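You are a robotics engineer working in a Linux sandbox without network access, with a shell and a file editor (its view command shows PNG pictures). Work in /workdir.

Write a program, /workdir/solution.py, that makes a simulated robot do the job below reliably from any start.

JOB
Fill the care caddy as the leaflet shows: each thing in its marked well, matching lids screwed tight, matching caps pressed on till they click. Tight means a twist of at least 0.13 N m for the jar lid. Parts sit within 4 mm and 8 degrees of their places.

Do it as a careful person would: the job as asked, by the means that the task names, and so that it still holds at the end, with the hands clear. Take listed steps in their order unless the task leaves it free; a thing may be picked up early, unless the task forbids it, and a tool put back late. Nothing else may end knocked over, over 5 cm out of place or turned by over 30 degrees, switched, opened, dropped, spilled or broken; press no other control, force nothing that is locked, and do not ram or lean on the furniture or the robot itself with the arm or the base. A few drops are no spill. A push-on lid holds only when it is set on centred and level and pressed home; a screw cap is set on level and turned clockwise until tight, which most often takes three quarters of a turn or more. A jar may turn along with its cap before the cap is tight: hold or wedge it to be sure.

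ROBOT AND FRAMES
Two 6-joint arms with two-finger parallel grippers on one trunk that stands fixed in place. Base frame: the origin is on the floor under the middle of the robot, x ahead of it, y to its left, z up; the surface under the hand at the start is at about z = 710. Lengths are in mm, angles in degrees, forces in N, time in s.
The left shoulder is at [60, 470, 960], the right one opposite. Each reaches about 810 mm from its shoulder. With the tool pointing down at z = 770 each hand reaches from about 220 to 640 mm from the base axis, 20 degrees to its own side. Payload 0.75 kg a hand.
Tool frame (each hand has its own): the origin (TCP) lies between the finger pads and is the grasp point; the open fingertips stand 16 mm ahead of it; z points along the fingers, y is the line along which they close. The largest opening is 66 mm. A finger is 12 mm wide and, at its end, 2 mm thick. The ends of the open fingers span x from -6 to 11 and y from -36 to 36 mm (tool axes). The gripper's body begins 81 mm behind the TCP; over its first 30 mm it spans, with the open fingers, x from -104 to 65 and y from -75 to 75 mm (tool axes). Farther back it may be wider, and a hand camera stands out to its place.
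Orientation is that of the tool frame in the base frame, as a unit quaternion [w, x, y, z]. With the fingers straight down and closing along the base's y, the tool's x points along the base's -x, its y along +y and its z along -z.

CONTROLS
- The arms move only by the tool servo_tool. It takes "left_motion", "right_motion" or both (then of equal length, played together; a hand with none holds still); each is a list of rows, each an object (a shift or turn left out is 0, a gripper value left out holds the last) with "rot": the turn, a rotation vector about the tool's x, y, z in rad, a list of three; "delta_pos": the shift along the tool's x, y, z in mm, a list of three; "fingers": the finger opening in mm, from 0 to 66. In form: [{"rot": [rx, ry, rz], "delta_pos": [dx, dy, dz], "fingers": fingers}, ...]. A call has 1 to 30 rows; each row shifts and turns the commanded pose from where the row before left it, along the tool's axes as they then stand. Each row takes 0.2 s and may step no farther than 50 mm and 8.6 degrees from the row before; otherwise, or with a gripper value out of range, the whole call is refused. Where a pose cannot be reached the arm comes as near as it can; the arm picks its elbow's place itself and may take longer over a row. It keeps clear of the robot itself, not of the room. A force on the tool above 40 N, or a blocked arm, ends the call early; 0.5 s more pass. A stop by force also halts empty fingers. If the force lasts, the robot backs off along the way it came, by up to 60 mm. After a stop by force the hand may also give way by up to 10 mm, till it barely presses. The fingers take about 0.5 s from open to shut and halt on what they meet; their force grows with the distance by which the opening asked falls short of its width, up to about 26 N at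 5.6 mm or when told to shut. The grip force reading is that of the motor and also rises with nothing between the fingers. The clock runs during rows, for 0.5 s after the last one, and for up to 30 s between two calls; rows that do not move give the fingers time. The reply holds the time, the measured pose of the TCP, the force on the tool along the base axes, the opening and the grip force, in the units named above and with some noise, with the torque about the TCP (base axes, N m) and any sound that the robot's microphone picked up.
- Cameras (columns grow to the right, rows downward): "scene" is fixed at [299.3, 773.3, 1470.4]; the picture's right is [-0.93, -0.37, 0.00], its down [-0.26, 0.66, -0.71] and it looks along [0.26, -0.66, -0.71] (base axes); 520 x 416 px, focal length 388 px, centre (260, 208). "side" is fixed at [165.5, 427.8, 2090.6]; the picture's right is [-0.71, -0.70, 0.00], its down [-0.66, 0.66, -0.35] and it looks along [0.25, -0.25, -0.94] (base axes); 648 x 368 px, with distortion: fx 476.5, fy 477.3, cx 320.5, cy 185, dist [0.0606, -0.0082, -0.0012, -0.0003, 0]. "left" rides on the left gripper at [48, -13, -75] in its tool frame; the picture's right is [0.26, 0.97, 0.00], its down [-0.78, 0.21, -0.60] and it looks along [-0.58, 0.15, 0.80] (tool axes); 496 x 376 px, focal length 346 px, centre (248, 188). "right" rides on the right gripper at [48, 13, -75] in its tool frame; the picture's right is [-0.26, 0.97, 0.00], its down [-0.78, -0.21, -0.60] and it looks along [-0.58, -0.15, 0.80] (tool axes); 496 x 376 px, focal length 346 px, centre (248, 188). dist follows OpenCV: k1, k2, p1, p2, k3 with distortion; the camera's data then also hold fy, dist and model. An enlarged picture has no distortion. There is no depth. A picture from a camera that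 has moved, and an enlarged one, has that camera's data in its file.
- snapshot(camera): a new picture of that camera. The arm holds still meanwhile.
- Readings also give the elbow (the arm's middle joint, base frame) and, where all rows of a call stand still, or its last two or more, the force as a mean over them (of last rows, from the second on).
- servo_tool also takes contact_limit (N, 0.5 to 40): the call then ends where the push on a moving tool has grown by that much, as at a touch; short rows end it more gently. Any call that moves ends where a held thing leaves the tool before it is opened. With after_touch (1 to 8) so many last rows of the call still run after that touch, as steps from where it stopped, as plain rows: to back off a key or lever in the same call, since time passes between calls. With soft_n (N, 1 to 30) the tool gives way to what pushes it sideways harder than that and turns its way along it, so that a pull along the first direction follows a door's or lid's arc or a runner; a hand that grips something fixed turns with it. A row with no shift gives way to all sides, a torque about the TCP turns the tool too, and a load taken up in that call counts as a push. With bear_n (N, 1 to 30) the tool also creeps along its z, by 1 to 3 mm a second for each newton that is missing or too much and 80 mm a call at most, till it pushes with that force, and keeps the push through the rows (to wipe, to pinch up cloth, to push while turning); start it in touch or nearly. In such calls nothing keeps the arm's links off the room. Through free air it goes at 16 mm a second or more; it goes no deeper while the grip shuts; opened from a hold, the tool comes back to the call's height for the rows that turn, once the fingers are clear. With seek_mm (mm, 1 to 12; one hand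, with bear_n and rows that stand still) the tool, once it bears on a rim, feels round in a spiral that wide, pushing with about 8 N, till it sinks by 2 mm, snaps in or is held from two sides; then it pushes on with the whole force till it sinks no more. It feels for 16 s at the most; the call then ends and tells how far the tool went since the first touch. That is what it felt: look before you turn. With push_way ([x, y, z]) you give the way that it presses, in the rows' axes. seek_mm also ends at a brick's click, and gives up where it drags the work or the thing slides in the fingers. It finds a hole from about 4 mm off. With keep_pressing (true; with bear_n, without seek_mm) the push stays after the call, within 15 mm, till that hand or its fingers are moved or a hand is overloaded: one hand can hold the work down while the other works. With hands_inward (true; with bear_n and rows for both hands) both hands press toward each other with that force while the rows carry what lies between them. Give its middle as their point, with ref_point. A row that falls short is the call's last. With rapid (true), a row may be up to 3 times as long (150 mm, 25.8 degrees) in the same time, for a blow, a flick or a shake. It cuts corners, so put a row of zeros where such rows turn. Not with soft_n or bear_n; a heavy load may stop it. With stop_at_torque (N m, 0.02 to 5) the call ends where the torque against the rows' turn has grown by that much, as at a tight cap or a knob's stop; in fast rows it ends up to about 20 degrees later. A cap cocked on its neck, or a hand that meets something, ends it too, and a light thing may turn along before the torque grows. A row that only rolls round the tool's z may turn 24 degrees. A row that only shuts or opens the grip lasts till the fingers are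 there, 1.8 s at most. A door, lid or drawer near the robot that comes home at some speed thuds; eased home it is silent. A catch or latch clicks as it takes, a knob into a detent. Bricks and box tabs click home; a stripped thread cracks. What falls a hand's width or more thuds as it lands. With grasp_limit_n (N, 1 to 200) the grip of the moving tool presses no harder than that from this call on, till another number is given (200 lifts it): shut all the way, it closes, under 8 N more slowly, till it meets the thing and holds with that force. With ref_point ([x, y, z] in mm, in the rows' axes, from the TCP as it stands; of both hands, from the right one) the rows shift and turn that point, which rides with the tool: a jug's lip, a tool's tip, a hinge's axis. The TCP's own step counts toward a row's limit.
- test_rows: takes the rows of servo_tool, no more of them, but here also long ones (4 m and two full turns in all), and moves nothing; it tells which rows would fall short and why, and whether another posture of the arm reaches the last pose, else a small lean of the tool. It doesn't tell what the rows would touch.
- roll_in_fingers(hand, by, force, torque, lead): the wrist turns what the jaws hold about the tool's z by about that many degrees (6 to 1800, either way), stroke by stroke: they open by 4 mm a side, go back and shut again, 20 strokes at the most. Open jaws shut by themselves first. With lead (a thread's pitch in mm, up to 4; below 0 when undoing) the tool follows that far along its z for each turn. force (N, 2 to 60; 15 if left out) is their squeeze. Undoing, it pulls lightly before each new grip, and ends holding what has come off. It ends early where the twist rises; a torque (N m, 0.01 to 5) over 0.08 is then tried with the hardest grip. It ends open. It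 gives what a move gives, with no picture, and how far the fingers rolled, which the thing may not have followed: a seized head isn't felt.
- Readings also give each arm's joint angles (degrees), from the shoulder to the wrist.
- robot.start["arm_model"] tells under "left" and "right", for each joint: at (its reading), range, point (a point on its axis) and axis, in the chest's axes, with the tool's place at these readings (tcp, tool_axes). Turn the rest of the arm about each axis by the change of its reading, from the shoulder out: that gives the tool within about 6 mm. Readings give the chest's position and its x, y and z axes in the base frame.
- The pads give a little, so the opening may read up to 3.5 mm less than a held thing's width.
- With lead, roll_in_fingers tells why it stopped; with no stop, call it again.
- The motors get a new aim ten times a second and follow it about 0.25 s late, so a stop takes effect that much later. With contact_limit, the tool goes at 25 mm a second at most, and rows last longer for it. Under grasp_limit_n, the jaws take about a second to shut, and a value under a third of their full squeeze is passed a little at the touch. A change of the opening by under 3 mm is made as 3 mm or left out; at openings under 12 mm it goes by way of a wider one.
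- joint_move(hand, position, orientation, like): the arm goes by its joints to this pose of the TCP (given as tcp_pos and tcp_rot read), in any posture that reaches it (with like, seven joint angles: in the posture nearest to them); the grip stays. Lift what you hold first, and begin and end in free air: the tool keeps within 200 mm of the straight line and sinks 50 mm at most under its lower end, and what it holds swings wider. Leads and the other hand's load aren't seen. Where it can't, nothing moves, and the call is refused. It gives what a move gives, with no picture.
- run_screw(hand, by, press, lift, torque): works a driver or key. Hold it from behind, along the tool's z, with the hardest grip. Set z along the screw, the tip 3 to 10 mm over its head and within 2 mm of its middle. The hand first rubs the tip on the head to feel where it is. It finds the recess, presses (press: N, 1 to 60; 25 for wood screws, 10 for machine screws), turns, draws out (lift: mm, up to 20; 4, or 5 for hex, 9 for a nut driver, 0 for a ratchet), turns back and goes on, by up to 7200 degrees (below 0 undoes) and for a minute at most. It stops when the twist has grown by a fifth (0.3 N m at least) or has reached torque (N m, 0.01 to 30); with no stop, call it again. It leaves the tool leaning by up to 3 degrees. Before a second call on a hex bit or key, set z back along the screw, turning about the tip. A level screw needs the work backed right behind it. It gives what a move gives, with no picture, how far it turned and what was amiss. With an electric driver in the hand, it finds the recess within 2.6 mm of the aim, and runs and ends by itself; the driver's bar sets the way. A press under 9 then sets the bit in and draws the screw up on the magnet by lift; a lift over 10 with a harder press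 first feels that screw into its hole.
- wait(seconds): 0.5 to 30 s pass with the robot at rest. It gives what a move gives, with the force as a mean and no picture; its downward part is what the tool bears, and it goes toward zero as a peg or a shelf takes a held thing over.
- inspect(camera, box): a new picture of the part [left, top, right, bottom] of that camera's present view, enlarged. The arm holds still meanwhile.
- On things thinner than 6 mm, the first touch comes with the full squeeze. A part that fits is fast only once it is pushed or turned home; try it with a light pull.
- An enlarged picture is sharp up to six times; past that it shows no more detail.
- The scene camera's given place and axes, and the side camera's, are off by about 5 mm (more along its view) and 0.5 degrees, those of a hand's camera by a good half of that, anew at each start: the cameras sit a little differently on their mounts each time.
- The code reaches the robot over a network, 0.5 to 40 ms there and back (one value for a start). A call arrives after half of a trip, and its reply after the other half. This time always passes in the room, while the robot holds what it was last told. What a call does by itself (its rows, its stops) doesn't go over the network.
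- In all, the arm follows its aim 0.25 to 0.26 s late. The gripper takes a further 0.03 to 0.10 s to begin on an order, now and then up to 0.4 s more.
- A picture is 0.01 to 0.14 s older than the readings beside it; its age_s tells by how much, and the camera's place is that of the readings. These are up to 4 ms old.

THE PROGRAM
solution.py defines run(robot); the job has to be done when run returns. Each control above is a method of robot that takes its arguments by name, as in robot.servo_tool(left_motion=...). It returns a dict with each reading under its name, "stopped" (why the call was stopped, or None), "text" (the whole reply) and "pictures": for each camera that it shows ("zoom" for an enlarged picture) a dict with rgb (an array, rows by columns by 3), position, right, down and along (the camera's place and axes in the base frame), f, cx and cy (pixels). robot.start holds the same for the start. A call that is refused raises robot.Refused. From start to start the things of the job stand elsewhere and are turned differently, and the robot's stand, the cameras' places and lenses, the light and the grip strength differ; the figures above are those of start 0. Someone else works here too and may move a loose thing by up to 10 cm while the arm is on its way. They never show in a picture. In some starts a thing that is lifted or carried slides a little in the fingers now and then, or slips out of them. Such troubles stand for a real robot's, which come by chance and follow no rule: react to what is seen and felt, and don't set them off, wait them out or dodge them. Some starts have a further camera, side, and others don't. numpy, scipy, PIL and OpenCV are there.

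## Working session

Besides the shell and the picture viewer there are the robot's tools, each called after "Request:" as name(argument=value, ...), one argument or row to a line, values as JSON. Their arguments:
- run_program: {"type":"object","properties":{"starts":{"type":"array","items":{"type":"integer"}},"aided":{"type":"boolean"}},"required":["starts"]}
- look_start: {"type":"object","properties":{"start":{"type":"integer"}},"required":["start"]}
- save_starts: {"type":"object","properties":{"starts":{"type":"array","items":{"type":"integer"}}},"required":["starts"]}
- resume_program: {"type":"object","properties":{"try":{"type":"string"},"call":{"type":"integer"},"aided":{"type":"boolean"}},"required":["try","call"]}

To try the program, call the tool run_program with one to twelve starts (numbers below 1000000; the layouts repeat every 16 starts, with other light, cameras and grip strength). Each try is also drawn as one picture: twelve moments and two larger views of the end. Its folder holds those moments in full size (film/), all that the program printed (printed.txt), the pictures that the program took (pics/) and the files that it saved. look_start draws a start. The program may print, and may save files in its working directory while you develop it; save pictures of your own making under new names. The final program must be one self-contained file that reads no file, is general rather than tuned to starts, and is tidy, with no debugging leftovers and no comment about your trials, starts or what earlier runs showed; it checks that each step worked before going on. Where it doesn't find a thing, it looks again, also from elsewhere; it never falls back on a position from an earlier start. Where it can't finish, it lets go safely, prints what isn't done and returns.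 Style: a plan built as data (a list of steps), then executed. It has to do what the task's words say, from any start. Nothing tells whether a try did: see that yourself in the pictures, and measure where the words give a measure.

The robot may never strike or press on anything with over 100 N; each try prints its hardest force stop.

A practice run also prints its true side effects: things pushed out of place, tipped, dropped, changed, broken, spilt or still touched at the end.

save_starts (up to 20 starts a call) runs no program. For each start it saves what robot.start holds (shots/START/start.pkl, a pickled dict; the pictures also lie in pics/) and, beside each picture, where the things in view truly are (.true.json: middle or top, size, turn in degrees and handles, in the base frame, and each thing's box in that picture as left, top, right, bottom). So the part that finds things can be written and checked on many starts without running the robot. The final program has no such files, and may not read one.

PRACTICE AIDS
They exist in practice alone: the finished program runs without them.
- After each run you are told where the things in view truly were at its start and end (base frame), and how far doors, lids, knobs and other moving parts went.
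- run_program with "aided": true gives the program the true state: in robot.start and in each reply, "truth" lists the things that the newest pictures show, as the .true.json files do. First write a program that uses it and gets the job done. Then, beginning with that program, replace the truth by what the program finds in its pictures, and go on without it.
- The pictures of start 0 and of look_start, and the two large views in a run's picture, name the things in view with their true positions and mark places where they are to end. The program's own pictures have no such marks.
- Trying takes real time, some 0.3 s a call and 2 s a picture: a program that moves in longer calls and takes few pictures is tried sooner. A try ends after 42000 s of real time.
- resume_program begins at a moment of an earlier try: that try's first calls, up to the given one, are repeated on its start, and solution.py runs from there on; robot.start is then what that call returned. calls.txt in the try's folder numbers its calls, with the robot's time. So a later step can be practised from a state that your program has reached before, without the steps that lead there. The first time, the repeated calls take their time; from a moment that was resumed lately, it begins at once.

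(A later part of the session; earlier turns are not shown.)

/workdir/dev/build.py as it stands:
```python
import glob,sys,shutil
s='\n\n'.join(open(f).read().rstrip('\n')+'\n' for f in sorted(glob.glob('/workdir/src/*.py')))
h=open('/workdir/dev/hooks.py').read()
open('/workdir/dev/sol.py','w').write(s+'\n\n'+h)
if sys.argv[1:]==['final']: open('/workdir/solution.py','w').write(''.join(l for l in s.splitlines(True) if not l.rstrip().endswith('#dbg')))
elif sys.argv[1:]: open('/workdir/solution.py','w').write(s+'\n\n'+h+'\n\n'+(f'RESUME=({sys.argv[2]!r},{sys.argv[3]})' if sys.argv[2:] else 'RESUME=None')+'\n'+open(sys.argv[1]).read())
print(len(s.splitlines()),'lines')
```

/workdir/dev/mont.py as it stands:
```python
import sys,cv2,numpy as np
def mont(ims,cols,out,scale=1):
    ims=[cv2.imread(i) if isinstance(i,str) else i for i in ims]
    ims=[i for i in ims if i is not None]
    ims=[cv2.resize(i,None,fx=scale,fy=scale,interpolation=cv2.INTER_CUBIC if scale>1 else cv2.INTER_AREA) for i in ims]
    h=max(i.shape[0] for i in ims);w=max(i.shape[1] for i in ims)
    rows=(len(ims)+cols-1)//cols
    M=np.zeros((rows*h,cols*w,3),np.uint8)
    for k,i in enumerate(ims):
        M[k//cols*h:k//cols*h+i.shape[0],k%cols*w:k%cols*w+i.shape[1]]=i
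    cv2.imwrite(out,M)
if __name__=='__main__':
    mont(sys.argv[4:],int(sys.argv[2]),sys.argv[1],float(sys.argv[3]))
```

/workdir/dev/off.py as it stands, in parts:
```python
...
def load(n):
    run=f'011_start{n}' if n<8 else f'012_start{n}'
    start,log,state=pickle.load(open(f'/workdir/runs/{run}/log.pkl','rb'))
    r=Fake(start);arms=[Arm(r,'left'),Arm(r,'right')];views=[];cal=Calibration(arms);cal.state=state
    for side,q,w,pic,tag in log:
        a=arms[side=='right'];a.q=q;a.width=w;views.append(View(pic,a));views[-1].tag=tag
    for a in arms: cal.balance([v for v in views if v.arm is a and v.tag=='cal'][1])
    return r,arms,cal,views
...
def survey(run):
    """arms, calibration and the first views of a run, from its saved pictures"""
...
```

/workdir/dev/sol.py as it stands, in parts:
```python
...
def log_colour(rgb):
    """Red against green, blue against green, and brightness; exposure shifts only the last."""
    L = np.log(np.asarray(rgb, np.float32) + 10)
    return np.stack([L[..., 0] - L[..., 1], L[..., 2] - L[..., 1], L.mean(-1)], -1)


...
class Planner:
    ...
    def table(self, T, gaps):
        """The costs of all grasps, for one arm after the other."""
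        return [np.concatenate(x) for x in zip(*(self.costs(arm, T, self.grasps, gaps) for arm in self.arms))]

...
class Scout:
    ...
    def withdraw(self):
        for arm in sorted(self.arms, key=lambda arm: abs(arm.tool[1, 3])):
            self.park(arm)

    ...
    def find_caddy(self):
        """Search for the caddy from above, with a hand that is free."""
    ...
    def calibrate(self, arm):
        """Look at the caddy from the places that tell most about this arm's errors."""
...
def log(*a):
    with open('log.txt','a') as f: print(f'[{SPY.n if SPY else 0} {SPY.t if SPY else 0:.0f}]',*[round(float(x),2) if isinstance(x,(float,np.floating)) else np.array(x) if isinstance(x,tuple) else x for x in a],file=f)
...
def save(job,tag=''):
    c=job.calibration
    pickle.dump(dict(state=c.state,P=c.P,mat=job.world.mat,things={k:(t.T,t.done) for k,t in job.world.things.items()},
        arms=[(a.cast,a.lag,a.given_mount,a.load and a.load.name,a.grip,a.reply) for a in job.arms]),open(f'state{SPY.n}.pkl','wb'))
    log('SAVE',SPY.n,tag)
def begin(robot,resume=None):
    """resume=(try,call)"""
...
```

```bash
cd /workdir && cat > dev/t37.py <<'EOF'
from off import *
rows=[]
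for n in sorted(int(x) for x in os.listdir('shots')):
    s=pickle.load(open(f'shots/{n}/start.pkl','rb'))
    for side in ('left','right'):
        rgb=s['pictures'][side]['rgb'];L=log_colour(cv2.blur(rgb,(5,5)))
        g=rgb.astype(np.float32).mean(2);noise=np.median(np.abs(g-cv2.medianBlur(g,3)))
        hp=np.abs(cv2.Laplacian(cv2.GaussianBlur(g,(0,0),.7),cv2.CV_32F));lp=np.abs(cv2.Laplacian(cv2.GaussianBlur(g,(0,0),2),cv2.CV_32F))
        rows.append((n,side=='right',np.log(rgb.mean()),L[...,0].mean(),L[...,1].mean(),noise,np.percentile(hp,99.5)/np.percentile(lp,99.5),(rgb.max(2)>250).mean()))
R=np.array(rows,float)
for k,name in enumerate(['bright','rg','bg','noise','sharp','clip'],2):
    o=np.argsort(R[:,k]);print(name,np.percentile(R[:,k],[0,5,25,50,75,95,100]),'low',[(int(R[i,0]),'LR'[int(R[i,1])]) for i in o[:5]],'high',[(int(R[i,0]),'LR'[int(R[i,1])]) for i in o[::-1][:5]])
EOF
python3 dev/t37.py; python3 -c "
import pickle,numpy as np
s=pickle.load(open('/workdir/runs/024_start19/state1737.pkl','rb'))
from PIL import Image
for x in ('left','right'): print(np.log(np.array(Image.open('/workdir/runs/024_start19/pics/000_%s.png'%x).convert('RGB')).mean()))"
```

```text
bright [3.32 4.13 4.25 4.32 4.42 4.53 4.65] low [(105, 'L'), (115, 'L'), (125, 'L'), (159, 'R'), (122, 'L')] high [(107, 'L'), (9, 'R'), (110, 'R'), (132, 'R'), (136, 'R')]
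rg [0.04 0.07 0.11 0.13 0.15 0.18 0.28] low [(141, 'R'), (9, 'R'), (100, 'R'), (136, 'L'), (132, 'R')] high [(119, 'R'), (110, 'L'), (152, 'R'), (5, 'L'), (159, 'R')]
bg [-0.31 -0.26 -0.21 -0.19 -0.17 -0.13 -0.1 ] low [(101, 'L'), (5, 'L'), (153, 'L'), (102, 'L'), (119, 'R')] high [(111, 'R'), (145, 'R'), (140, 'R'), (133, 'R'), (9, 'R')]
noise [0.33 0.33 0.33 0.67 0.67 1.   1.  ] low [(109, 'L'), (131, 'R'), (12, 'L'), (0, 'R'), (103, 'L')] high [(157, 'L'), (149, 'L'), (150, 'L'), (136, 'R'), (143, 'R')]
sharp [2.98 3.53 4.5  5.44 6.61 8.05 8.75] low [(113, 'R'), (115, 'L'), (119, 'L'), (124, 'R'), (109, 'L')] high [(130, 'L'), (128, 'L'), (9, 'R'), (145, 'L'), (15, 'R')]
clip [0.   0.   0.   0.01 0.03 0.1  0.14] low [(1, 'R'), (2, 'R'), (6, 'L'), (8, 'R'), (13, 'R')] high [(107, 'L'), (9, 'R'), (110, 'R'), (107, 'R'), (2, 'L')]
4.725030218103109
4.327175864360441
```

```bash
cd /workdir && python3 dev/mont.py v/a.png 4 0.7 shots/{105,115,125,122,107,110,101,153}/pics/000_left.png shots/{159,110,119,141,111,113,124,136}/pics/000_right.png
```

```text
(no output)
```

View /workdir/v/a.png

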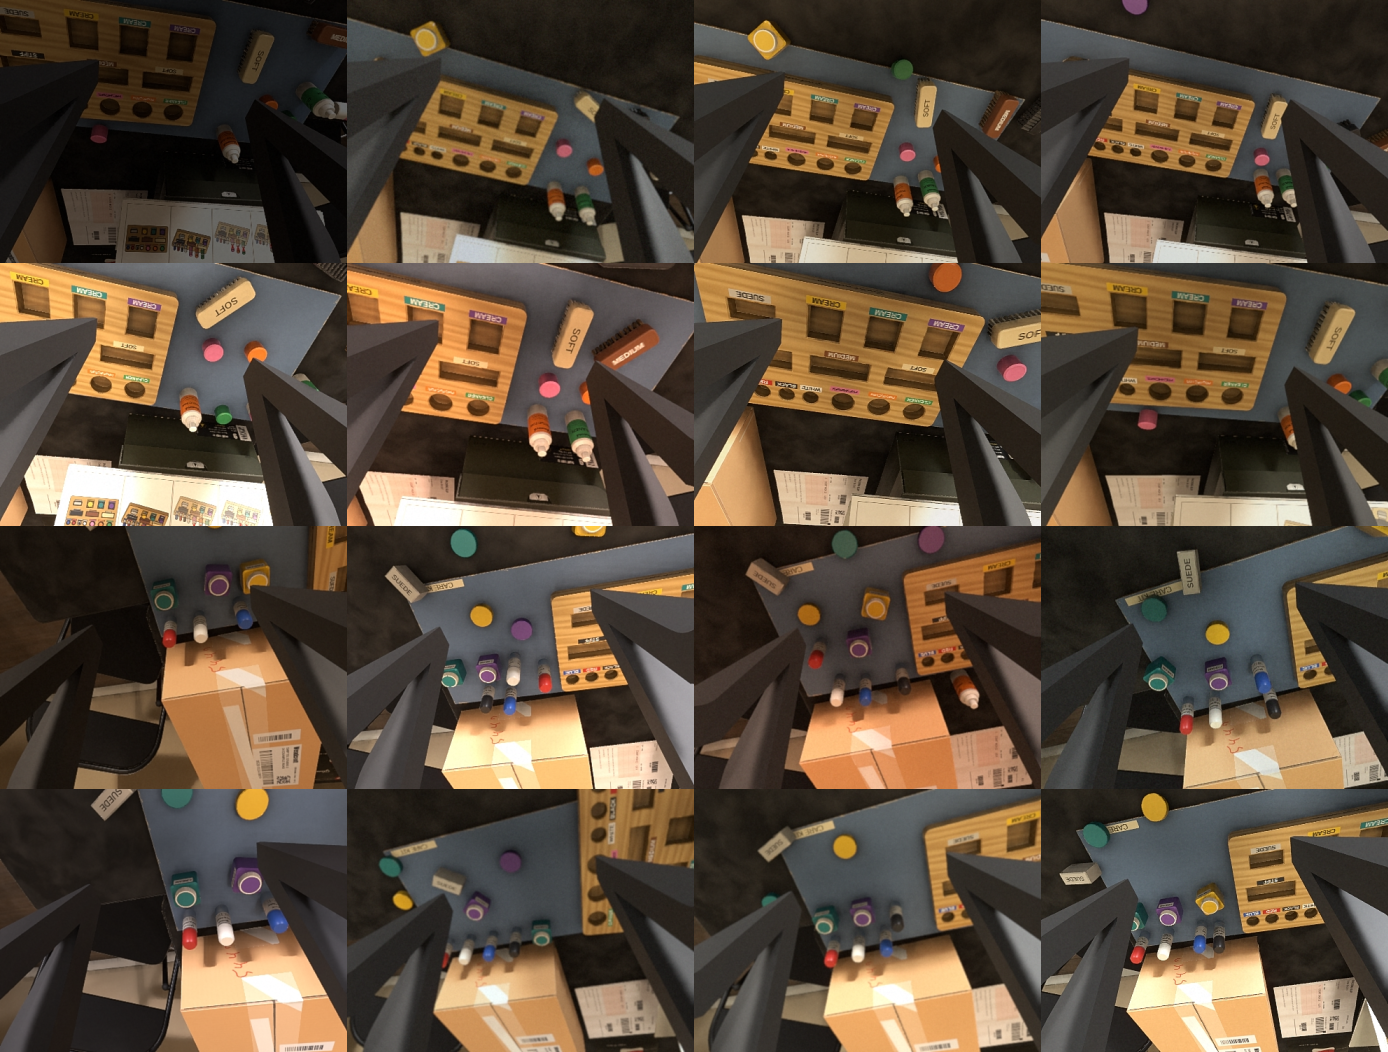

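```bash
cd /workdir
cat > dev/e10.py <<'EOF'
def run(robot):
    job=begin(robot)
    try:
        job.withdraw();job.find_caddy()
        for arm in job.arms:
            job.calibrate(arm);job.survey(arm)
    except Trouble as t: print(t)
    log('find none');save(job)
EOF
python3 dev/build.py dev/e10.py
```

```text
2078 lines
```

Request:
run_program(
  starts=[105,107,110,115,119,101,141,113,159,125,111,132],
)

```text
start 105: the program ran to its end; ended at 192 s after 137 calls; force stops 0; side effects: none; picture: runs/028_start105/film.png
truly, at the start (base frame, mm): care caddy middle [495.0, 136.0, 730.0], turned -88.0 degrees; cleaner bottle middle [490.0, 517.0, 763.0], turned 51.0 degrees; protector bottle middle [609.0, 387.0, 763.0], turned 108.0 degrees; freshener bottle middle [521.0, 642.0, 727.0], turned 180.0 degrees; paint dauber middle [600.0, -175.0, 755.0], turned -90.0 degrees; paint dauber middle [600.0, -65.0, 755.0], turned -90.0 degrees; paint dauber middle [600.0, -230.0, 755.0], turned -90.0 degrees; paint dauber middle [625.0, -114.0, 755.0], turned 24.0 degrees; soft sneaker brush middle [437.0, 380.0, 736.0], turned 0.0 degrees; medium sneaker brush middle [382.0, 502.0, 736.0], turned 88.0 degrees; stiff sneaker brush middle [312.0, 416.0, 723.0], turned 59.0 degrees; cream jar middle [534.0, -161.0, 738.0], turned -157.0 degrees; cream jar middle [538.0, -225.0, 738.0], turned -90.0 degrees; cream jar middle [538.0, -75.0, 738.0], turned -90.0 degrees; suede eraser middle [431.0, -164.0, 735.0], turned 58.0 degrees; spray cap middle [556.0, 507.0, 729.0], turned 163.0 degrees
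truly, at the end (base frame, mm): care caddy middle [495.0, 136.0, 730.0], turned -88.0 degrees; cleaner bottle middle [490.0, 517.0, 763.0], turned 51.0 degrees; protector bottle middle [609.0, 387.0, 763.0], turned 108.0 degrees; freshener bottle middle [521.0, 642.0, 727.0], turned 180.0 degrees; paint dauber middle [600.0, -175.0, 755.0], turned -90.0 degrees; paint dauber middle [600.0, -65.0, 755.0], turned -90.0 degrees; paint dauber middle [600.0, -230.0, 755.0], turned -90.0 degrees; paint dauber middle [625.0, -114.0, 755.0], turned 24.0 degrees; soft sneaker brush middle [437.0, 380.0, 736.0], turned 0.0 degrees; medium sneaker brush middle [382.0, 502.0, 736.0], turned 88.0 degrees; stiff sneaker brush middle [312.0, 416.0, 723.0], turned 59.0 degrees; cream jar middle [534.0, -161.0, 738.0], turned -157.0 degrees; cream jar middle [538.0, -225.0, 738.0], turned -90.0 degrees; cream jar middle [538.0, -75.0, 738.0], turned -90.0 degrees; suede eraser middle [431.0, -164.0, 735.0], turned 58.0 degrees; spray cap middle [556.0, 507.0, 729.0], turned 163.0 degrees

start 107: the program ran to its end; ended at 196 s after 135 calls; force stops 0; side effects: none; picture: runs/028_start107/film.png
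truly, at the start (base frame, mm): care caddy middle [514.0, 50.0, 730.0], turned -90.0 degrees; cleaner bottle middle [525.0, 479.0, 757.0], turned -159.0 degrees; protector bottle middle [594.0, 280.0, 763.0], turned -90.0 degrees; freshener bottle middle [594.0, 420.0, 763.0], turned -90.0 degrees; paint dauber middle [543.0, -191.0, 755.0], turned -51.0 degrees; paint dauber middle [588.0, -258.0, 755.0], turned -177.0 degrees; paint dauber middle [600.0, -330.0, 755.0], turned -90.0 degrees; paint dauber middle [600.0, -220.0, 755.0], turned -90.0 degrees; soft sneaker brush middle [410.0, 280.0, 736.0], turned -41.0 degrees; medium sneaker brush middle [409.0, 533.0, 730.0], turned 10.0 degrees; stiff sneaker brush middle [320.0, 403.0, 723.0], turned -105.0 degrees; cream jar middle [538.0, -250.0, 738.0], turned -90.0 degrees; cream jar middle [538.0, -325.0, 738.0], turned -90.0 degrees; cream jar middle [492.0, -179.0, 738.0], turned -1.0 degrees; suede eraser middle [415.0, -454.0, 729.0], turned 141.0 degrees; spray cap middle [621.0, 359.0, 729.0], turned -84.0 degrees
truly, at the end (base frame, mm): care caddy middle [514.0, 50.0, 730.0], turned -90.0 degrees; cleaner bottle middle [525.0, 479.0, 757.0], turned -159.0 degrees; protector bottle middle [594.0, 280.0, 763.0], turned -90.0 degrees; freshener bottle middle [594.0, 420.0, 763.0], turned -90.0 degrees; paint dauber middle [543.0, -191.0, 755.0], turned -51.0 degrees; paint dauber middle [588.0, -258.0, 755.0], turned -177.0 degrees; paint dauber middle [600.0, -330.0, 755.0], turned -90.0 degrees; paint dauber middle [600.0, -220.0, 755.0], turned -90.0 degrees; soft sneaker brush middle [410.0, 280.0, 736.0], turned -41.0 degrees; medium sneaker brush middle [409.0, 533.0, 730.0], turned 10.0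 degrees; stiff sneaker brush middle [320.0, 403.0, 723.0], turned -105.0 degrees; cream jar middle [538.0, -250.0, 738.0], turned -90.0 degrees; cream jar middle [538.0, -325.0, 738.0], turned -90.0 degrees; cream jar middle [492.0, -179.0, 738.0], turned -1.0 degrees; suede eraser middle [415.0, -454.0, 729.0], turned 141.0 degrees; spray cap middle [621.0, 359.0, 729.0], turned -84.0 degrees

start 110: the program ran to its end; ended at 188 s after 135 calls; force stops 0; side effects: none; picture: runs/028_start110/film.png
truly, at the start (base frame, mm): care caddy middle [514.0, 50.0, 730.0], turned -90.0 degrees; cleaner bottle middle [594.0, 350.0, 763.0], turned -90.0 degrees; protector bottle middle [594.0, 280.0, 763.0], turned -90.0 degrees; freshener bottle middle [594.0, 420.0, 763.0], turned -90.0 degrees; paint dauber middle [531.0, -199.0, 755.0], turned 159.0 degrees; paint dauber middle [589.0, -263.0, 755.0], turned -65.0 degrees; paint dauber middle [555.0, -147.0, 755.0], turned -25.0 degrees; paint dauber middle [600.0, -220.0, 755.0], turned -90.0 degrees; soft sneaker brush middle [437.0, 280.0, 736.0], turned 0.0 degrees; medium sneaker brush middle [439.0, 358.0, 736.0], turned 143.0 degrees; stiff sneaker brush middle [332.0, 318.0, 730.0], turned 101.0 degrees; cream jar middle [538.0, -250.0, 738.0], turned -90.0 degrees; cream jar middle [538.0, -325.0, 738.0], turned -90.0 degrees; cream jar middle [319.0, -53.0, 732.0], turned -102.0 degrees; suede eraser middle [358.0, -336.0, 734.0], turned 31.0 degrees; spray cap middle [543.0, 403.0, 729.0], turned -89.0 degrees
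truly, at the end (base frame, mm): care caddy middle [514.0, 50.0, 730.0], turned -90.0 degrees; cleaner bottle middle [594.0, 350.0, 763.0], turned -90.0 degrees; protector bottle middle [594.0, 280.0, 763.0], turned -90.0 degrees; freshener bottle middle [594.0, 420.0, 763.0], turned -90.0 degrees; paint dauber middle [531.0, -199.0, 755.0], turned 159.0 degrees; paint dauber middle [589.0, -263.0, 755.0], turned -65.0 degrees; paint dauber middle [555.0, -147.0, 755.0], turned -25.0 degrees; paint dauber middle [600.0, -220.0, 755.0], turned -90.0 degrees; soft sneaker brush middle [437.0, 280.0, 736.0], turned 0.0 degrees; medium sneaker brush middle [439.0, 358.0, 736.0], turned 143.0 degrees; stiff sneaker brush middle [332.0, 318.0, 730.0], turned 101.0 degrees; cream jar middle [538.0, -250.0, 738.0], turned -90.0 degrees; cream jar middle [538.0, -325.0, 738.0], turned -90.0 degrees; cream jar middle [319.0, -53.0, 732.0], turned -102.0 degrees; suede eraser middle [358.0, -336.0, 734.0], turned 31.0 degrees; spray cap middle [543.0, 403.0, 729.0], turned -89.0 degrees

start 115: the program ran to its end; ended at 197 s after 135 calls; force stops 0; side effects: none; picture: runs/028_start115/film.png
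truly, at the start (base frame, mm): care caddy middle [514.0, 50.0, 730.0], turned -90.0 degrees; cleaner bottle middle [617.0, 361.0, 763.0], turned -66.0 degrees; protector bottle middle [622.0, 291.0, 763.0], turned -83.0 degrees; freshener bottle middle [498.0, 535.0, 727.0], turned -176.0 degrees; paint dauber middle [617.0, -255.0, 755.0], turned 1.0 degrees; paint dauber middle [600.0, -165.0, 755.0], turned -90.0 degrees; paint dauber middle [600.0, -330.0, 755.0], turned -90.0 degrees; paint dauber middle [600.0, -220.0, 755.0], turned -90.0 degrees; soft sneaker brush middle [392.0, 276.0, 736.0], turned 65.0 degrees; medium sneaker brush middle [445.0, 491.0, 733.0], turned 89.0 degrees; stiff sneaker brush middle [411.0, 376.0, 736.0], turned 18.0 degrees; cream jar middle [538.0, -250.0, 738.0], turned -90.0 degrees; cream jar middle [507.0, -339.0, 738.0], turned -118.0 degrees; cream jar middle [354.0, -25.0, 737.0], turned -140.0 degrees; suede eraser middle [439.0, -423.0, 729.0], turned 94.0 degrees; spray cap middle [527.0, 420.0, 729.0], turned -90.0 degrees
truly, at the end (base frame, mm): care caddy middle [514.0, 50.0, 730.0], turned -90.0 degrees; cleaner bottle middle [617.0, 361.0, 763.0], turned -66.0 degrees; protector bottle middle [622.0, 291.0, 763.0], turned -83.0 degrees; freshener bottle middle [498.0, 535.0, 727.0], turned -176.0 degrees; paint dauber middle [617.0, -255.0, 755.0], turned 1.0 degrees; paint dauber middle [600.0, -165.0, 755.0], turned -90.0 degrees; paint dauber middle [600.0, -330.0, 755.0], turned -90.0 degrees; paint dauber middle [600.0, -220.0, 755.0], turned -90.0 degrees; soft sneaker brush middle [392.0, 276.0, 736.0], turned 65.0 degrees; medium sneaker brush middle [445.0, 491.0, 733.0], turned 89.0 degrees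; stiff sneaker brush middle [411.0, 376.0, 736.0], turned 18.0 degrees; cream jar middle [538.0, -250.0, 738.0], turned -90.0 degrees; cream jar middle [507.0, -339.0, 738.0], turned -118.0 degrees; cream jar middle [354.0, -25.0, 737.0], turned -140.0 degrees; suede eraser middle [439.0, -423.0, 729.0], turned 94.0 degrees; spray cap middle [527.0, 420.0, 729.0], turned -90.0 degrees

start 119: the program ran to its end; ended at 194 s after 135 calls; force stops 0; side effects: none; picture: runs/028_start119/film.png
truly, at the start (base frame, mm): care caddy middle [514.0, 0.0, 730.0], turned -90.0 degrees; cleaner bottle middle [594.0, 300.0, 763.0], turned -90.0 degrees; protector bottle middle [655.0, -83.0, 757.0], turned 180.0 degrees; freshener bottle middle [594.0, 370.0, 763.0], turned -90.0 degrees; paint dauber middle [600.0, -325.0, 755.0], turned -90.0 degrees; paint dauber middle [602.0, -198.0, 755.0], turned -7.0 degrees; paint dauber middle [511.0, -335.0, 755.0], turned 100.0 degrees; paint dauber middle [611.0, -273.0, 755.0], turned 117.0 degrees; soft sneaker brush middle [412.0, 225.0, 736.0], turned 9.0 degrees; medium sneaker brush middle [447.0, 458.0, 730.0], turned -52.0 degrees; stiff sneaker brush middle [336.0, 338.0, 733.0], turned 37.0 degrees; cream jar middle [520.0, -263.0, 738.0], turned -2.0 degrees; cream jar middle [518.0, -427.0, 736.0], turned -12.0 degrees; cream jar middle [454.0, -219.0, 738.0], turned -114.0 degrees; suede eraser middle [373.0, -372.0, 735.0], turned -141.0 degrees; spray cap middle [527.0, 370.0, 729.0], turned -90.0 degrees
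truly, at the end (base frame, mm): care caddy middle [514.0, 0.0, 730.0], turned -90.0 degrees; cleaner bottle middle [594.0, 300.0, 763.0], turned -90.0 degrees; protector bottle middle [655.0, -83.0, 757.0], turned 180.0 degrees; freshener bottle middle [594.0, 370.0, 763.0], turned -90.0 degrees; paint dauber middle [600.0, -325.0, 755.0], turned -90.0 degrees; paint dauber middle [602.0, -198.0, 755.0], turned -7.0 degrees; paint dauber middle [511.0, -335.0, 755.0], turned 100.0 degrees; paint dauber middle [611.0, -273.0, 755.0], turned 117.0 degrees; soft sneaker brush middle [412.0, 225.0, 736.0], turned 9.0 degrees; medium sneaker brush middle [447.0, 458.0, 730.0], turned -52.0 degrees; stiff sneaker brush middle [336.0, 338.0, 733.0], turned 37.0 degrees; cream jar middle [520.0, -263.0, 738.0], turned -2.0 degrees; cream jar middle [518.0, -427.0, 736.0], turned -12.0 degrees; cream jar middle [454.0, -219.0, 738.0], turned -114.0 degrees; suede eraser middle [373.0, -372.0, 735.0], turned -141.0 degrees; spray cap middle [527.0, 370.0, 729.0], turned -90.0 degrees

start 101: the program ran to its end; ended at 186 s after 137 calls; force stops 0; side effects: none; picture: runs/028_start101/film.png
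truly, at the start (base frame, mm): care caddy middle [514.0, 150.0, 730.0], turned -90.0 degrees; cleaner bottle middle [594.0, 450.0, 763.0], turned -90.0 degrees; protector bottle middle [609.0, 375.0, 763.0], turned 114.0 degrees; freshener bottle middle [594.0, 520.0, 763.0], turned -90.0 degrees; paint dauber middle [600.0, -175.0, 755.0], turned -90.0 degrees; paint dauber middle [609.0, -76.0, 755.0], turned -141.0 degrees; paint dauber middle [600.0, -230.0, 755.0], turned -90.0 degrees; paint dauber middle [600.0, -120.0, 755.0], turned -90.0 degrees; soft sneaker brush middle [421.0, 375.0, 736.0], turned 114.0 degrees; medium sneaker brush middle [397.0, 587.0, 733.0], turned 51.0 degrees; stiff sneaker brush middle [371.0, 463.0, 736.0], turned 152.0 degrees; cream jar middle [538.0, -150.0, 738.0], turned -90.0 degrees; cream jar middle [538.0, -225.0, 738.0], turned -90.0 degrees; cream jar middle [538.0, -75.0, 738.0], turned -90.0 degrees; suede eraser middle [395.0, -192.0, 735.0], turned 29.0 degrees; spray cap middle [527.0, 545.0, 729.0], turned -22.0 degrees
truly, at the end (base frame, mm): care caddy middle [514.0, 150.0, 730.0], turned -90.0 degrees; cleaner bottle middle [594.0, 450.0, 763.0], turned -90.0 degrees; protector bottle middle [609.0, 375.0, 763.0], turned 114.0 degrees; freshener bottle middle [594.0, 520.0, 763.0], turned -90.0 degrees; paint dauber middle [600.0, -175.0, 755.0], turned -90.0 degrees; paint dauber middle [609.0, -76.0, 755.0], turned -141.0 degrees; paint dauber middle [600.0, -230.0, 755.0], turned -90.0 degrees; paint dauber middle [600.0, -120.0, 755.0], turned -90.0 degrees; soft sneaker brush middle [421.0, 375.0, 736.0], turned 114.0 degrees; medium sneaker brush middle [397.0, 587.0, 733.0], turned 51.0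 degrees; stiff sneaker brush middle [371.0, 463.0, 736.0], turned 152.0 degrees; cream jar middle [538.0, -150.0, 738.0], turned -90.0 degrees; cream jar middle [538.0, -225.0, 738.0], turned -90.0 degrees; cream jar middle [538.0, -75.0, 738.0], turned -90.0 degrees; suede eraser middle [395.0, -192.0, 735.0], turned 29.0 degrees; spray cap middle [527.0, 545.0, 729.0], turned -22.0 degrees

start 141: the program ran to its end; ended at 186 s after 135 calls; force stops 0; side effects: none; picture: runs/028_start141/film.png
truly, at the start (base frame, mm): care caddy middle [564.0, 50.0, 730.0], turned -90.0 degrees; cleaner bottle middle [644.0, 350.0, 763.0], turned -90.0 degrees; protector bottle middle [673.0, 300.0, 763.0], turned 167.0 degrees; freshener bottle middle [644.0, 420.0, 763.0], turned -90.0 degrees; paint dauber middle [650.0, -275.0, 755.0], turned -90.0 degrees; paint dauber middle [659.0, -172.0, 755.0], turned -138.0 degrees; paint dauber middle [650.0, -330.0, 755.0], turned -90.0 degrees; paint dauber middle [591.0, -179.0, 755.0], turned -73.0 degrees; soft sneaker brush middle [456.0, 268.0, 736.0], turned -165.0 degrees; medium sneaker brush middle [449.0, 409.0, 736.0], turned 4.0 degrees; stiff sneaker brush middle [434.0, 501.0, 723.0], turned -11.0 degrees; cream jar middle [588.0, -250.0, 738.0], turned -90.0 degrees; cream jar middle [557.0, -347.0, 738.0], turned -159.0 degrees; cream jar middle [410.0, 5.0, 737.0], turned -41.0 degrees; suede eraser middle [407.0, -235.0, 733.0], turned 168.0 degrees; spray cap middle [411.0, 213.0, 727.0], turned -15.0 degrees
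truly, at the end (base frame, mm): care caddy middle [564.0, 50.0, 730.0], turned -90.0 degrees; cleaner bottle middle [644.0, 350.0, 763.0], turned -90.0 degrees; protector bottle middle [673.0, 300.0, 763.0], turned 167.0 degrees; freshener bottle middle [644.0, 420.0, 763.0], turned -90.0 degrees; paint dauber middle [650.0, -275.0, 755.0], turned -90.0 degrees; paint dauber middle [659.0, -172.0, 755.0], turned -138.0 degrees; paint dauber middle [650.0, -330.0, 755.0], turned -90.0 degrees; paint dauber middle [591.0, -179.0, 755.0], turned -73.0 degrees; soft sneaker brush middle [456.0, 268.0, 736.0], turned -165.0 degrees; medium sneaker brush middle [449.0, 409.0, 736.0], turned 4.0 degrees; stiff sneaker brush middle [434.0, 501.0, 723.0], turned -11.0 degrees; cream jar middle [588.0, -250.0, 738.0], turned -90.0 degrees; cream jar middle [557.0, -347.0, 738.0], turned -159.0 degrees; cream jar middle [410.0, 5.0, 737.0], turned -41.0 degrees; suede eraser middle [407.0, -235.0, 733.0], turned 168.0 degrees; spray cap middle [411.0, 213.0, 727.0], turned -15.0 degrees

start 113: the program ran to its end; ended at 191 s after 135 calls; force stops 0; side effects: none; picture: runs/028_start113/film.png
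truly, at the start (base frame, mm): care caddy middle [461.0, -13.0, 730.0], turned 175.0 degrees; cleaner bottle middle [591.0, 291.0, 763.0], turned 68.0 degrees; protector bottle middle [576.0, 141.0, 763.0], turned 39.0 degrees; freshener bottle middle [381.0, 167.0, 763.0], turned -173.0 degrees; paint dauber middle [600.0, -375.0, 755.0], turned -90.0 degrees; paint dauber middle [600.0, -265.0, 755.0], turned -90.0 degrees; paint dauber middle [600.0, -430.0, 755.0], turned -90.0 degrees; paint dauber middle [600.0, -320.0, 755.0], turned -90.0 degrees; soft sneaker brush middle [515.0, 408.0, 723.0], turned -13.0 degrees; medium sneaker brush middle [320.0, 354.0, 723.0], turned 97.0 degrees; stiff sneaker brush middle [354.0, 257.0, 734.0], turned -31.0 degrees; cream jar middle [509.0, -322.0, 738.0], turned -143.0 degrees; cream jar middle [602.0, -209.0, 738.0], turned 83.0 degrees; cream jar middle [239.0, -225.0, 732.0], turned -66.0 degrees; suede eraser middle [443.0, -352.0, 735.0], turned 53.0 degrees; spray cap middle [502.0, 300.0, 729.0], turned 58.0 degrees
truly, at the end (base frame, mm): care caddy middle [461.0, -13.0, 730.0], turned 175.0 degrees; cleaner bottle middle [591.0, 291.0, 763.0], turned 68.0 degrees; protector bottle middle [576.0, 141.0, 763.0], turned 39.0 degrees; freshener bottle middle [381.0, 167.0, 763.0], turned -173.0 degrees; paint dauber middle [600.0, -375.0, 755.0], turned -90.0 degrees; paint dauber middle [600.0, -265.0, 755.0], turned -90.0 degrees; paint dauber middle [600.0, -430.0, 755.0], turned -90.0 degrees; paint dauber middle [600.0, -320.0, 755.0], turned -90.0 degrees; soft sneaker brush middle [515.0, 408.0, 723.0], turned -13.0 degrees; medium sneaker brush middle [320.0, 354.0, 723.0], turned 97.0 degrees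; stiff sneaker brush middle [354.0, 257.0, 734.0], turned -31.0 degrees; cream jar middle [509.0, -322.0, 738.0], turned -143.0 degrees; cream jar middle [602.0, -209.0, 738.0], turned 83.0 degrees; cream jar middle [239.0, -225.0, 732.0], turned -66.0 degrees; suede eraser middle [443.0, -352.0, 735.0], turned 53.0 degrees; spray cap middle [502.0, 300.0, 729.0], turned 58.0 degrees

start 159: the program ran to its end; ended at 189 s after 136 calls; force stops 0; side effects: none; picture: runs/028_start159/film.png
truly, at the start (base frame, mm): care caddy middle [459.0, -94.0, 730.0], turned 4.0 degrees; cleaner bottle middle [520.0, 316.0, 763.0], turned 96.0 degrees; protector bottle middle [578.0, 150.0, 763.0], turned -7.0 degrees; freshener bottle middle [466.0, 429.0, 727.0], turned 180.0 degrees; paint dauber middle [600.0, -375.0, 755.0], turned -90.0 degrees; paint dauber middle [582.0, -241.0, 755.0], turned -176.0 degrees; paint dauber middle [600.0, -430.0, 755.0], turned -90.0 degrees; paint dauber middle [587.0, -301.0, 755.0], turned 58.0 degrees; soft sneaker brush middle [437.0, 180.0, 736.0], turned 0.0 degrees; medium sneaker brush middle [364.0, 333.0, 736.0], turned -146.0 degrees; stiff sneaker brush middle [337.0, 264.0, 733.0], turned 5.0 degrees; cream jar middle [531.0, -334.0, 738.0], turned 166.0 degrees; cream jar middle [538.0, -425.0, 738.0], turned -90.0 degrees; cream jar middle [538.0, -275.0, 738.0], turned -90.0 degrees; suede eraser middle [392.0, -483.0, 732.0], turned -62.0 degrees; spray cap middle [594.0, 307.0, 729.0], turned -83.0 degrees
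truly, at the end (base frame, mm): care caddy middle [459.0, -94.0, 730.0], turned 4.0 degrees; cleaner bottle middle [520.0, 316.0, 763.0], turned 96.0 degrees; protector bottle middle [578.0, 150.0, 763.0], turned -7.0 degrees; freshener bottle middle [466.0, 429.0, 727.0], turned 180.0 degrees; paint dauber middle [600.0, -375.0, 755.0], turned -90.0 degrees; paint dauber middle [582.0, -241.0, 755.0], turned -176.0 degrees; paint dauber middle [600.0, -430.0, 755.0], turned -90.0 degrees; paint dauber middle [587.0, -301.0, 755.0], turned 58.0 degrees; soft sneaker brush middle [437.0, 180.0, 736.0], turned 0.0 degrees; medium sneaker brush middle [364.0, 333.0, 736.0], turned -146.0 degrees; stiff sneaker brush middle [337.0, 264.0, 733.0], turned 5.0 degrees; cream jar middle [531.0, -334.0, 738.0], turned 166.0 degrees; cream jar middle [538.0, -425.0, 738.0], turned -90.0 degrees; cream jar middle [538.0, -275.0, 738.0], turned -90.0 degrees; suede eraser middle [392.0, -483.0, 732.0], turned -62.0 degrees; spray cap middle [594.0, 307.0, 729.0], turned -83.0 degrees

start 125: the program ran to its end; ended at 187 s after 135 calls; force stops 0; side effects: none; picture: runs/028_start125/film.png
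truly, at the start (base frame, mm): care caddy middle [564.0, 50.0, 730.0], turned -90.0 degrees; cleaner bottle middle [644.0, 350.0, 763.0], turned -90.0 degrees; protector bottle middle [673.0, 300.0, 763.0], turned 167.0 degrees; freshener bottle middle [644.0, 420.0, 763.0], turned -90.0 degrees; paint dauber middle [650.0, -275.0, 755.0], turned -90.0 degrees; paint dauber middle [659.0, -172.0, 755.0], turned -138.0 degrees; paint dauber middle [650.0, -330.0, 755.0], turned -90.0 degrees; paint dauber middle [591.0, -179.0, 755.0], turned -73.0 degrees; soft sneaker brush middle [456.0, 268.0, 736.0], turned -165.0 degrees; medium sneaker brush middle [449.0, 409.0, 736.0], turned 4.0 degrees; stiff sneaker brush middle [434.0, 501.0, 723.0], turned -11.0 degrees; cream jar middle [588.0, -250.0, 738.0], turned -90.0 degrees; cream jar middle [557.0, -347.0, 738.0], turned -159.0 degrees; cream jar middle [410.0, 5.0, 737.0], turned -41.0 degrees; suede eraser middle [407.0, -235.0, 733.0], turned 168.0 degrees; spray cap middle [411.0, 213.0, 727.0], turned -15.0 degrees
truly, at the end (base frame, mm): care caddy middle [564.0, 50.0, 730.0], turned -90.0 degrees; cleaner bottle middle [644.0, 350.0, 763.0], turned -90.0 degrees; protector bottle middle [673.0, 300.0, 763.0], turned 167.0 degrees; freshener bottle middle [644.0, 420.0, 763.0], turned -90.0 degrees; paint dauber middle [650.0, -275.0, 755.0], turned -90.0 degrees; paint dauber middle [659.0, -172.0, 755.0], turned -138.0 degrees; paint dauber middle [650.0, -330.0, 755.0], turned -90.0 degrees; paint dauber middle [591.0, -179.0, 755.0], turned -73.0 degrees; soft sneaker brush middle [456.0, 268.0, 736.0], turned -165.0 degrees; medium sneaker brush middle [449.0, 409.0, 736.0], turned 4.0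 degrees; stiff sneaker brush middle [434.0, 501.0, 723.0], turned -11.0 degrees; cream jar middle [588.0, -250.0, 738.0], turned -90.0 degrees; cream jar middle [557.0, -347.0, 738.0], turned -159.0 degrees; cream jar middle [410.0, 5.0, 737.0], turned -41.0 degrees; suede eraser middle [407.0, -235.0, 733.0], turned 168.0 degrees; spray cap middle [411.0, 213.0, 727.0], turned -15.0 degrees

start 111: the program ran to its end; ended at 188 s after 136 calls; force stops 0; side effects: none; picture: runs/028_start111/film.png
truly, at the start (base frame, mm): care caddy middle [459.0, -94.0, 730.0], turned 4.0 degrees; cleaner bottle middle [520.0, 316.0, 763.0], turned 96.0 degrees; protector bottle middle [578.0, 150.0, 763.0], turned -7.0 degrees; freshener bottle middle [466.0, 429.0, 727.0], turned 180.0 degrees; paint dauber middle [600.0, -375.0, 755.0], turned -90.0 degrees; paint dauber middle [582.0, -241.0, 755.0], turned -176.0 degrees; paint dauber middle [600.0, -430.0, 755.0], turned -90.0 degrees; paint dauber middle [587.0, -301.0, 755.0], turned 58.0 degrees; soft sneaker brush middle [437.0, 180.0, 736.0], turned 0.0 degrees; medium sneaker brush middle [363.0, 333.0, 736.0], turned -146.0 degrees; stiff sneaker brush middle [337.0, 264.0, 733.0], turned 5.0 degrees; cream jar middle [531.0, -334.0, 738.0], turned 166.0 degrees; cream jar middle [538.0, -425.0, 738.0], turned -90.0 degrees; cream jar middle [538.0, -275.0, 738.0], turned -90.0 degrees; suede eraser middle [392.0, -483.0, 732.0], turned -62.0 degrees; spray cap middle [594.0, 307.0, 729.0], turned -83.0 degrees
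truly, at the end (base frame, mm): care caddy middle [459.0, -94.0, 730.0], turned 4.0 degrees; cleaner bottle middle [520.0, 316.0, 763.0], turned 96.0 degrees; protector bottle middle [578.0, 150.0, 763.0], turned -7.0 degrees; freshener bottle middle [466.0, 429.0, 727.0], turned 180.0 degrees; paint dauber middle [600.0, -375.0, 755.0], turned -90.0 degrees; paint dauber middle [582.0, -241.0, 755.0], turned -176.0 degrees; paint dauber middle [600.0, -430.0, 755.0], turned -90.0 degrees; paint dauber middle [587.0, -301.0, 755.0], turned 58.0 degrees; soft sneaker brush middle [437.0, 180.0, 736.0], turned 0.0 degrees; medium sneaker brush middle [363.0, 333.0, 736.0], turned -146.0 degrees; stiff sneaker brush middle [337.0, 264.0, 733.0], turned 5.0 degrees; cream jar middle [531.0, -334.0, 738.0], turned 166.0 degrees; cream jar middle [538.0, -425.0, 738.0], turned -90.0 degrees; cream jar middle [538.0, -275.0, 738.0], turned -90.0 degrees; suede eraser middle [392.0, -483.0, 732.0], turned -62.0 degrees; spray cap middle [594.0, 307.0, 729.0], turned -83.0 degrees

start 132: the program ran to its end; ended at 190 s after 137 calls; force stops 0; side effects: none; picture: runs/028_start132/film.png
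truly, at the start (base frame, mm): care caddy middle [514.0, 150.0, 730.0], turned -90.0 degrees; cleaner bottle middle [594.0, 450.0, 763.0], turned -90.0 degrees; protector bottle middle [620.0, 369.0, 763.0], turned 104.0 degrees; freshener bottle middle [594.0, 520.0, 763.0], turned -90.0 degrees; paint dauber middle [556.0, -65.0, 755.0], turned -104.0 degrees; paint dauber middle [600.0, -65.0, 755.0], turned -90.0 degrees; paint dauber middle [600.0, -230.0, 755.0], turned -90.0 degrees; paint dauber middle [600.0, -120.0, 755.0], turned -90.0 degrees; soft sneaker brush middle [398.0, 377.0, 736.0], turned 87.0 degrees; medium sneaker brush middle [388.0, 605.0, 723.0], turned 164.0 degrees; stiff sneaker brush middle [342.0, 487.0, 733.0], turned 123.0 degrees; cream jar middle [538.0, -150.0, 738.0], turned -90.0 degrees; cream jar middle [538.0, -225.0, 738.0], turned -90.0 degrees; cream jar middle [351.0, 74.0, 736.0], turned 11.0 degrees; suede eraser middle [494.0, -97.0, 735.0], turned 173.0 degrees; spray cap middle [520.0, 569.0, 727.0], turned -31.0 degrees
truly, at the end (base frame, mm): care caddy middle [514.0, 150.0, 730.0], turned -90.0 degrees; cleaner bottle middle [594.0, 450.0, 763.0], turned -90.0 degrees; protector bottle middle [620.0, 369.0, 763.0], turned 104.0 degrees; freshener bottle middle [594.0, 520.0, 763.0], turned -90.0 degrees; paint dauber middle [556.0, -65.0, 755.0], turned -104.0 degrees; paint dauber middle [600.0, -65.0, 755.0], turned -90.0 degrees; paint dauber middle [600.0, -230.0, 755.0], turned -90.0 degrees; paint dauber middle [600.0, -120.0, 755.0], turned -90.0 degrees; soft sneaker brush middle [398.0, 377.0, 736.0], turned 87.0 degrees; medium sneaker brush middle [388.0, 605.0, 723.0], turned 164.0 degrees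; stiff sneaker brush middle [342.0, 487.0, 733.0], turned 123.0 degrees; cream jar middle [538.0, -150.0, 738.0], turned -90.0 degrees; cream jar middle [538.0, -225.0, 738.0], turned -90.0 degrees; cream jar middle [351.0, 74.0, 736.0], turned 11.0 degrees; suede eraser middle [494.0, -97.0, 735.0], turned 173.0 degrees; spray cap middle [520.0, 569.0, 727.0], turned -31.0 degrees
```

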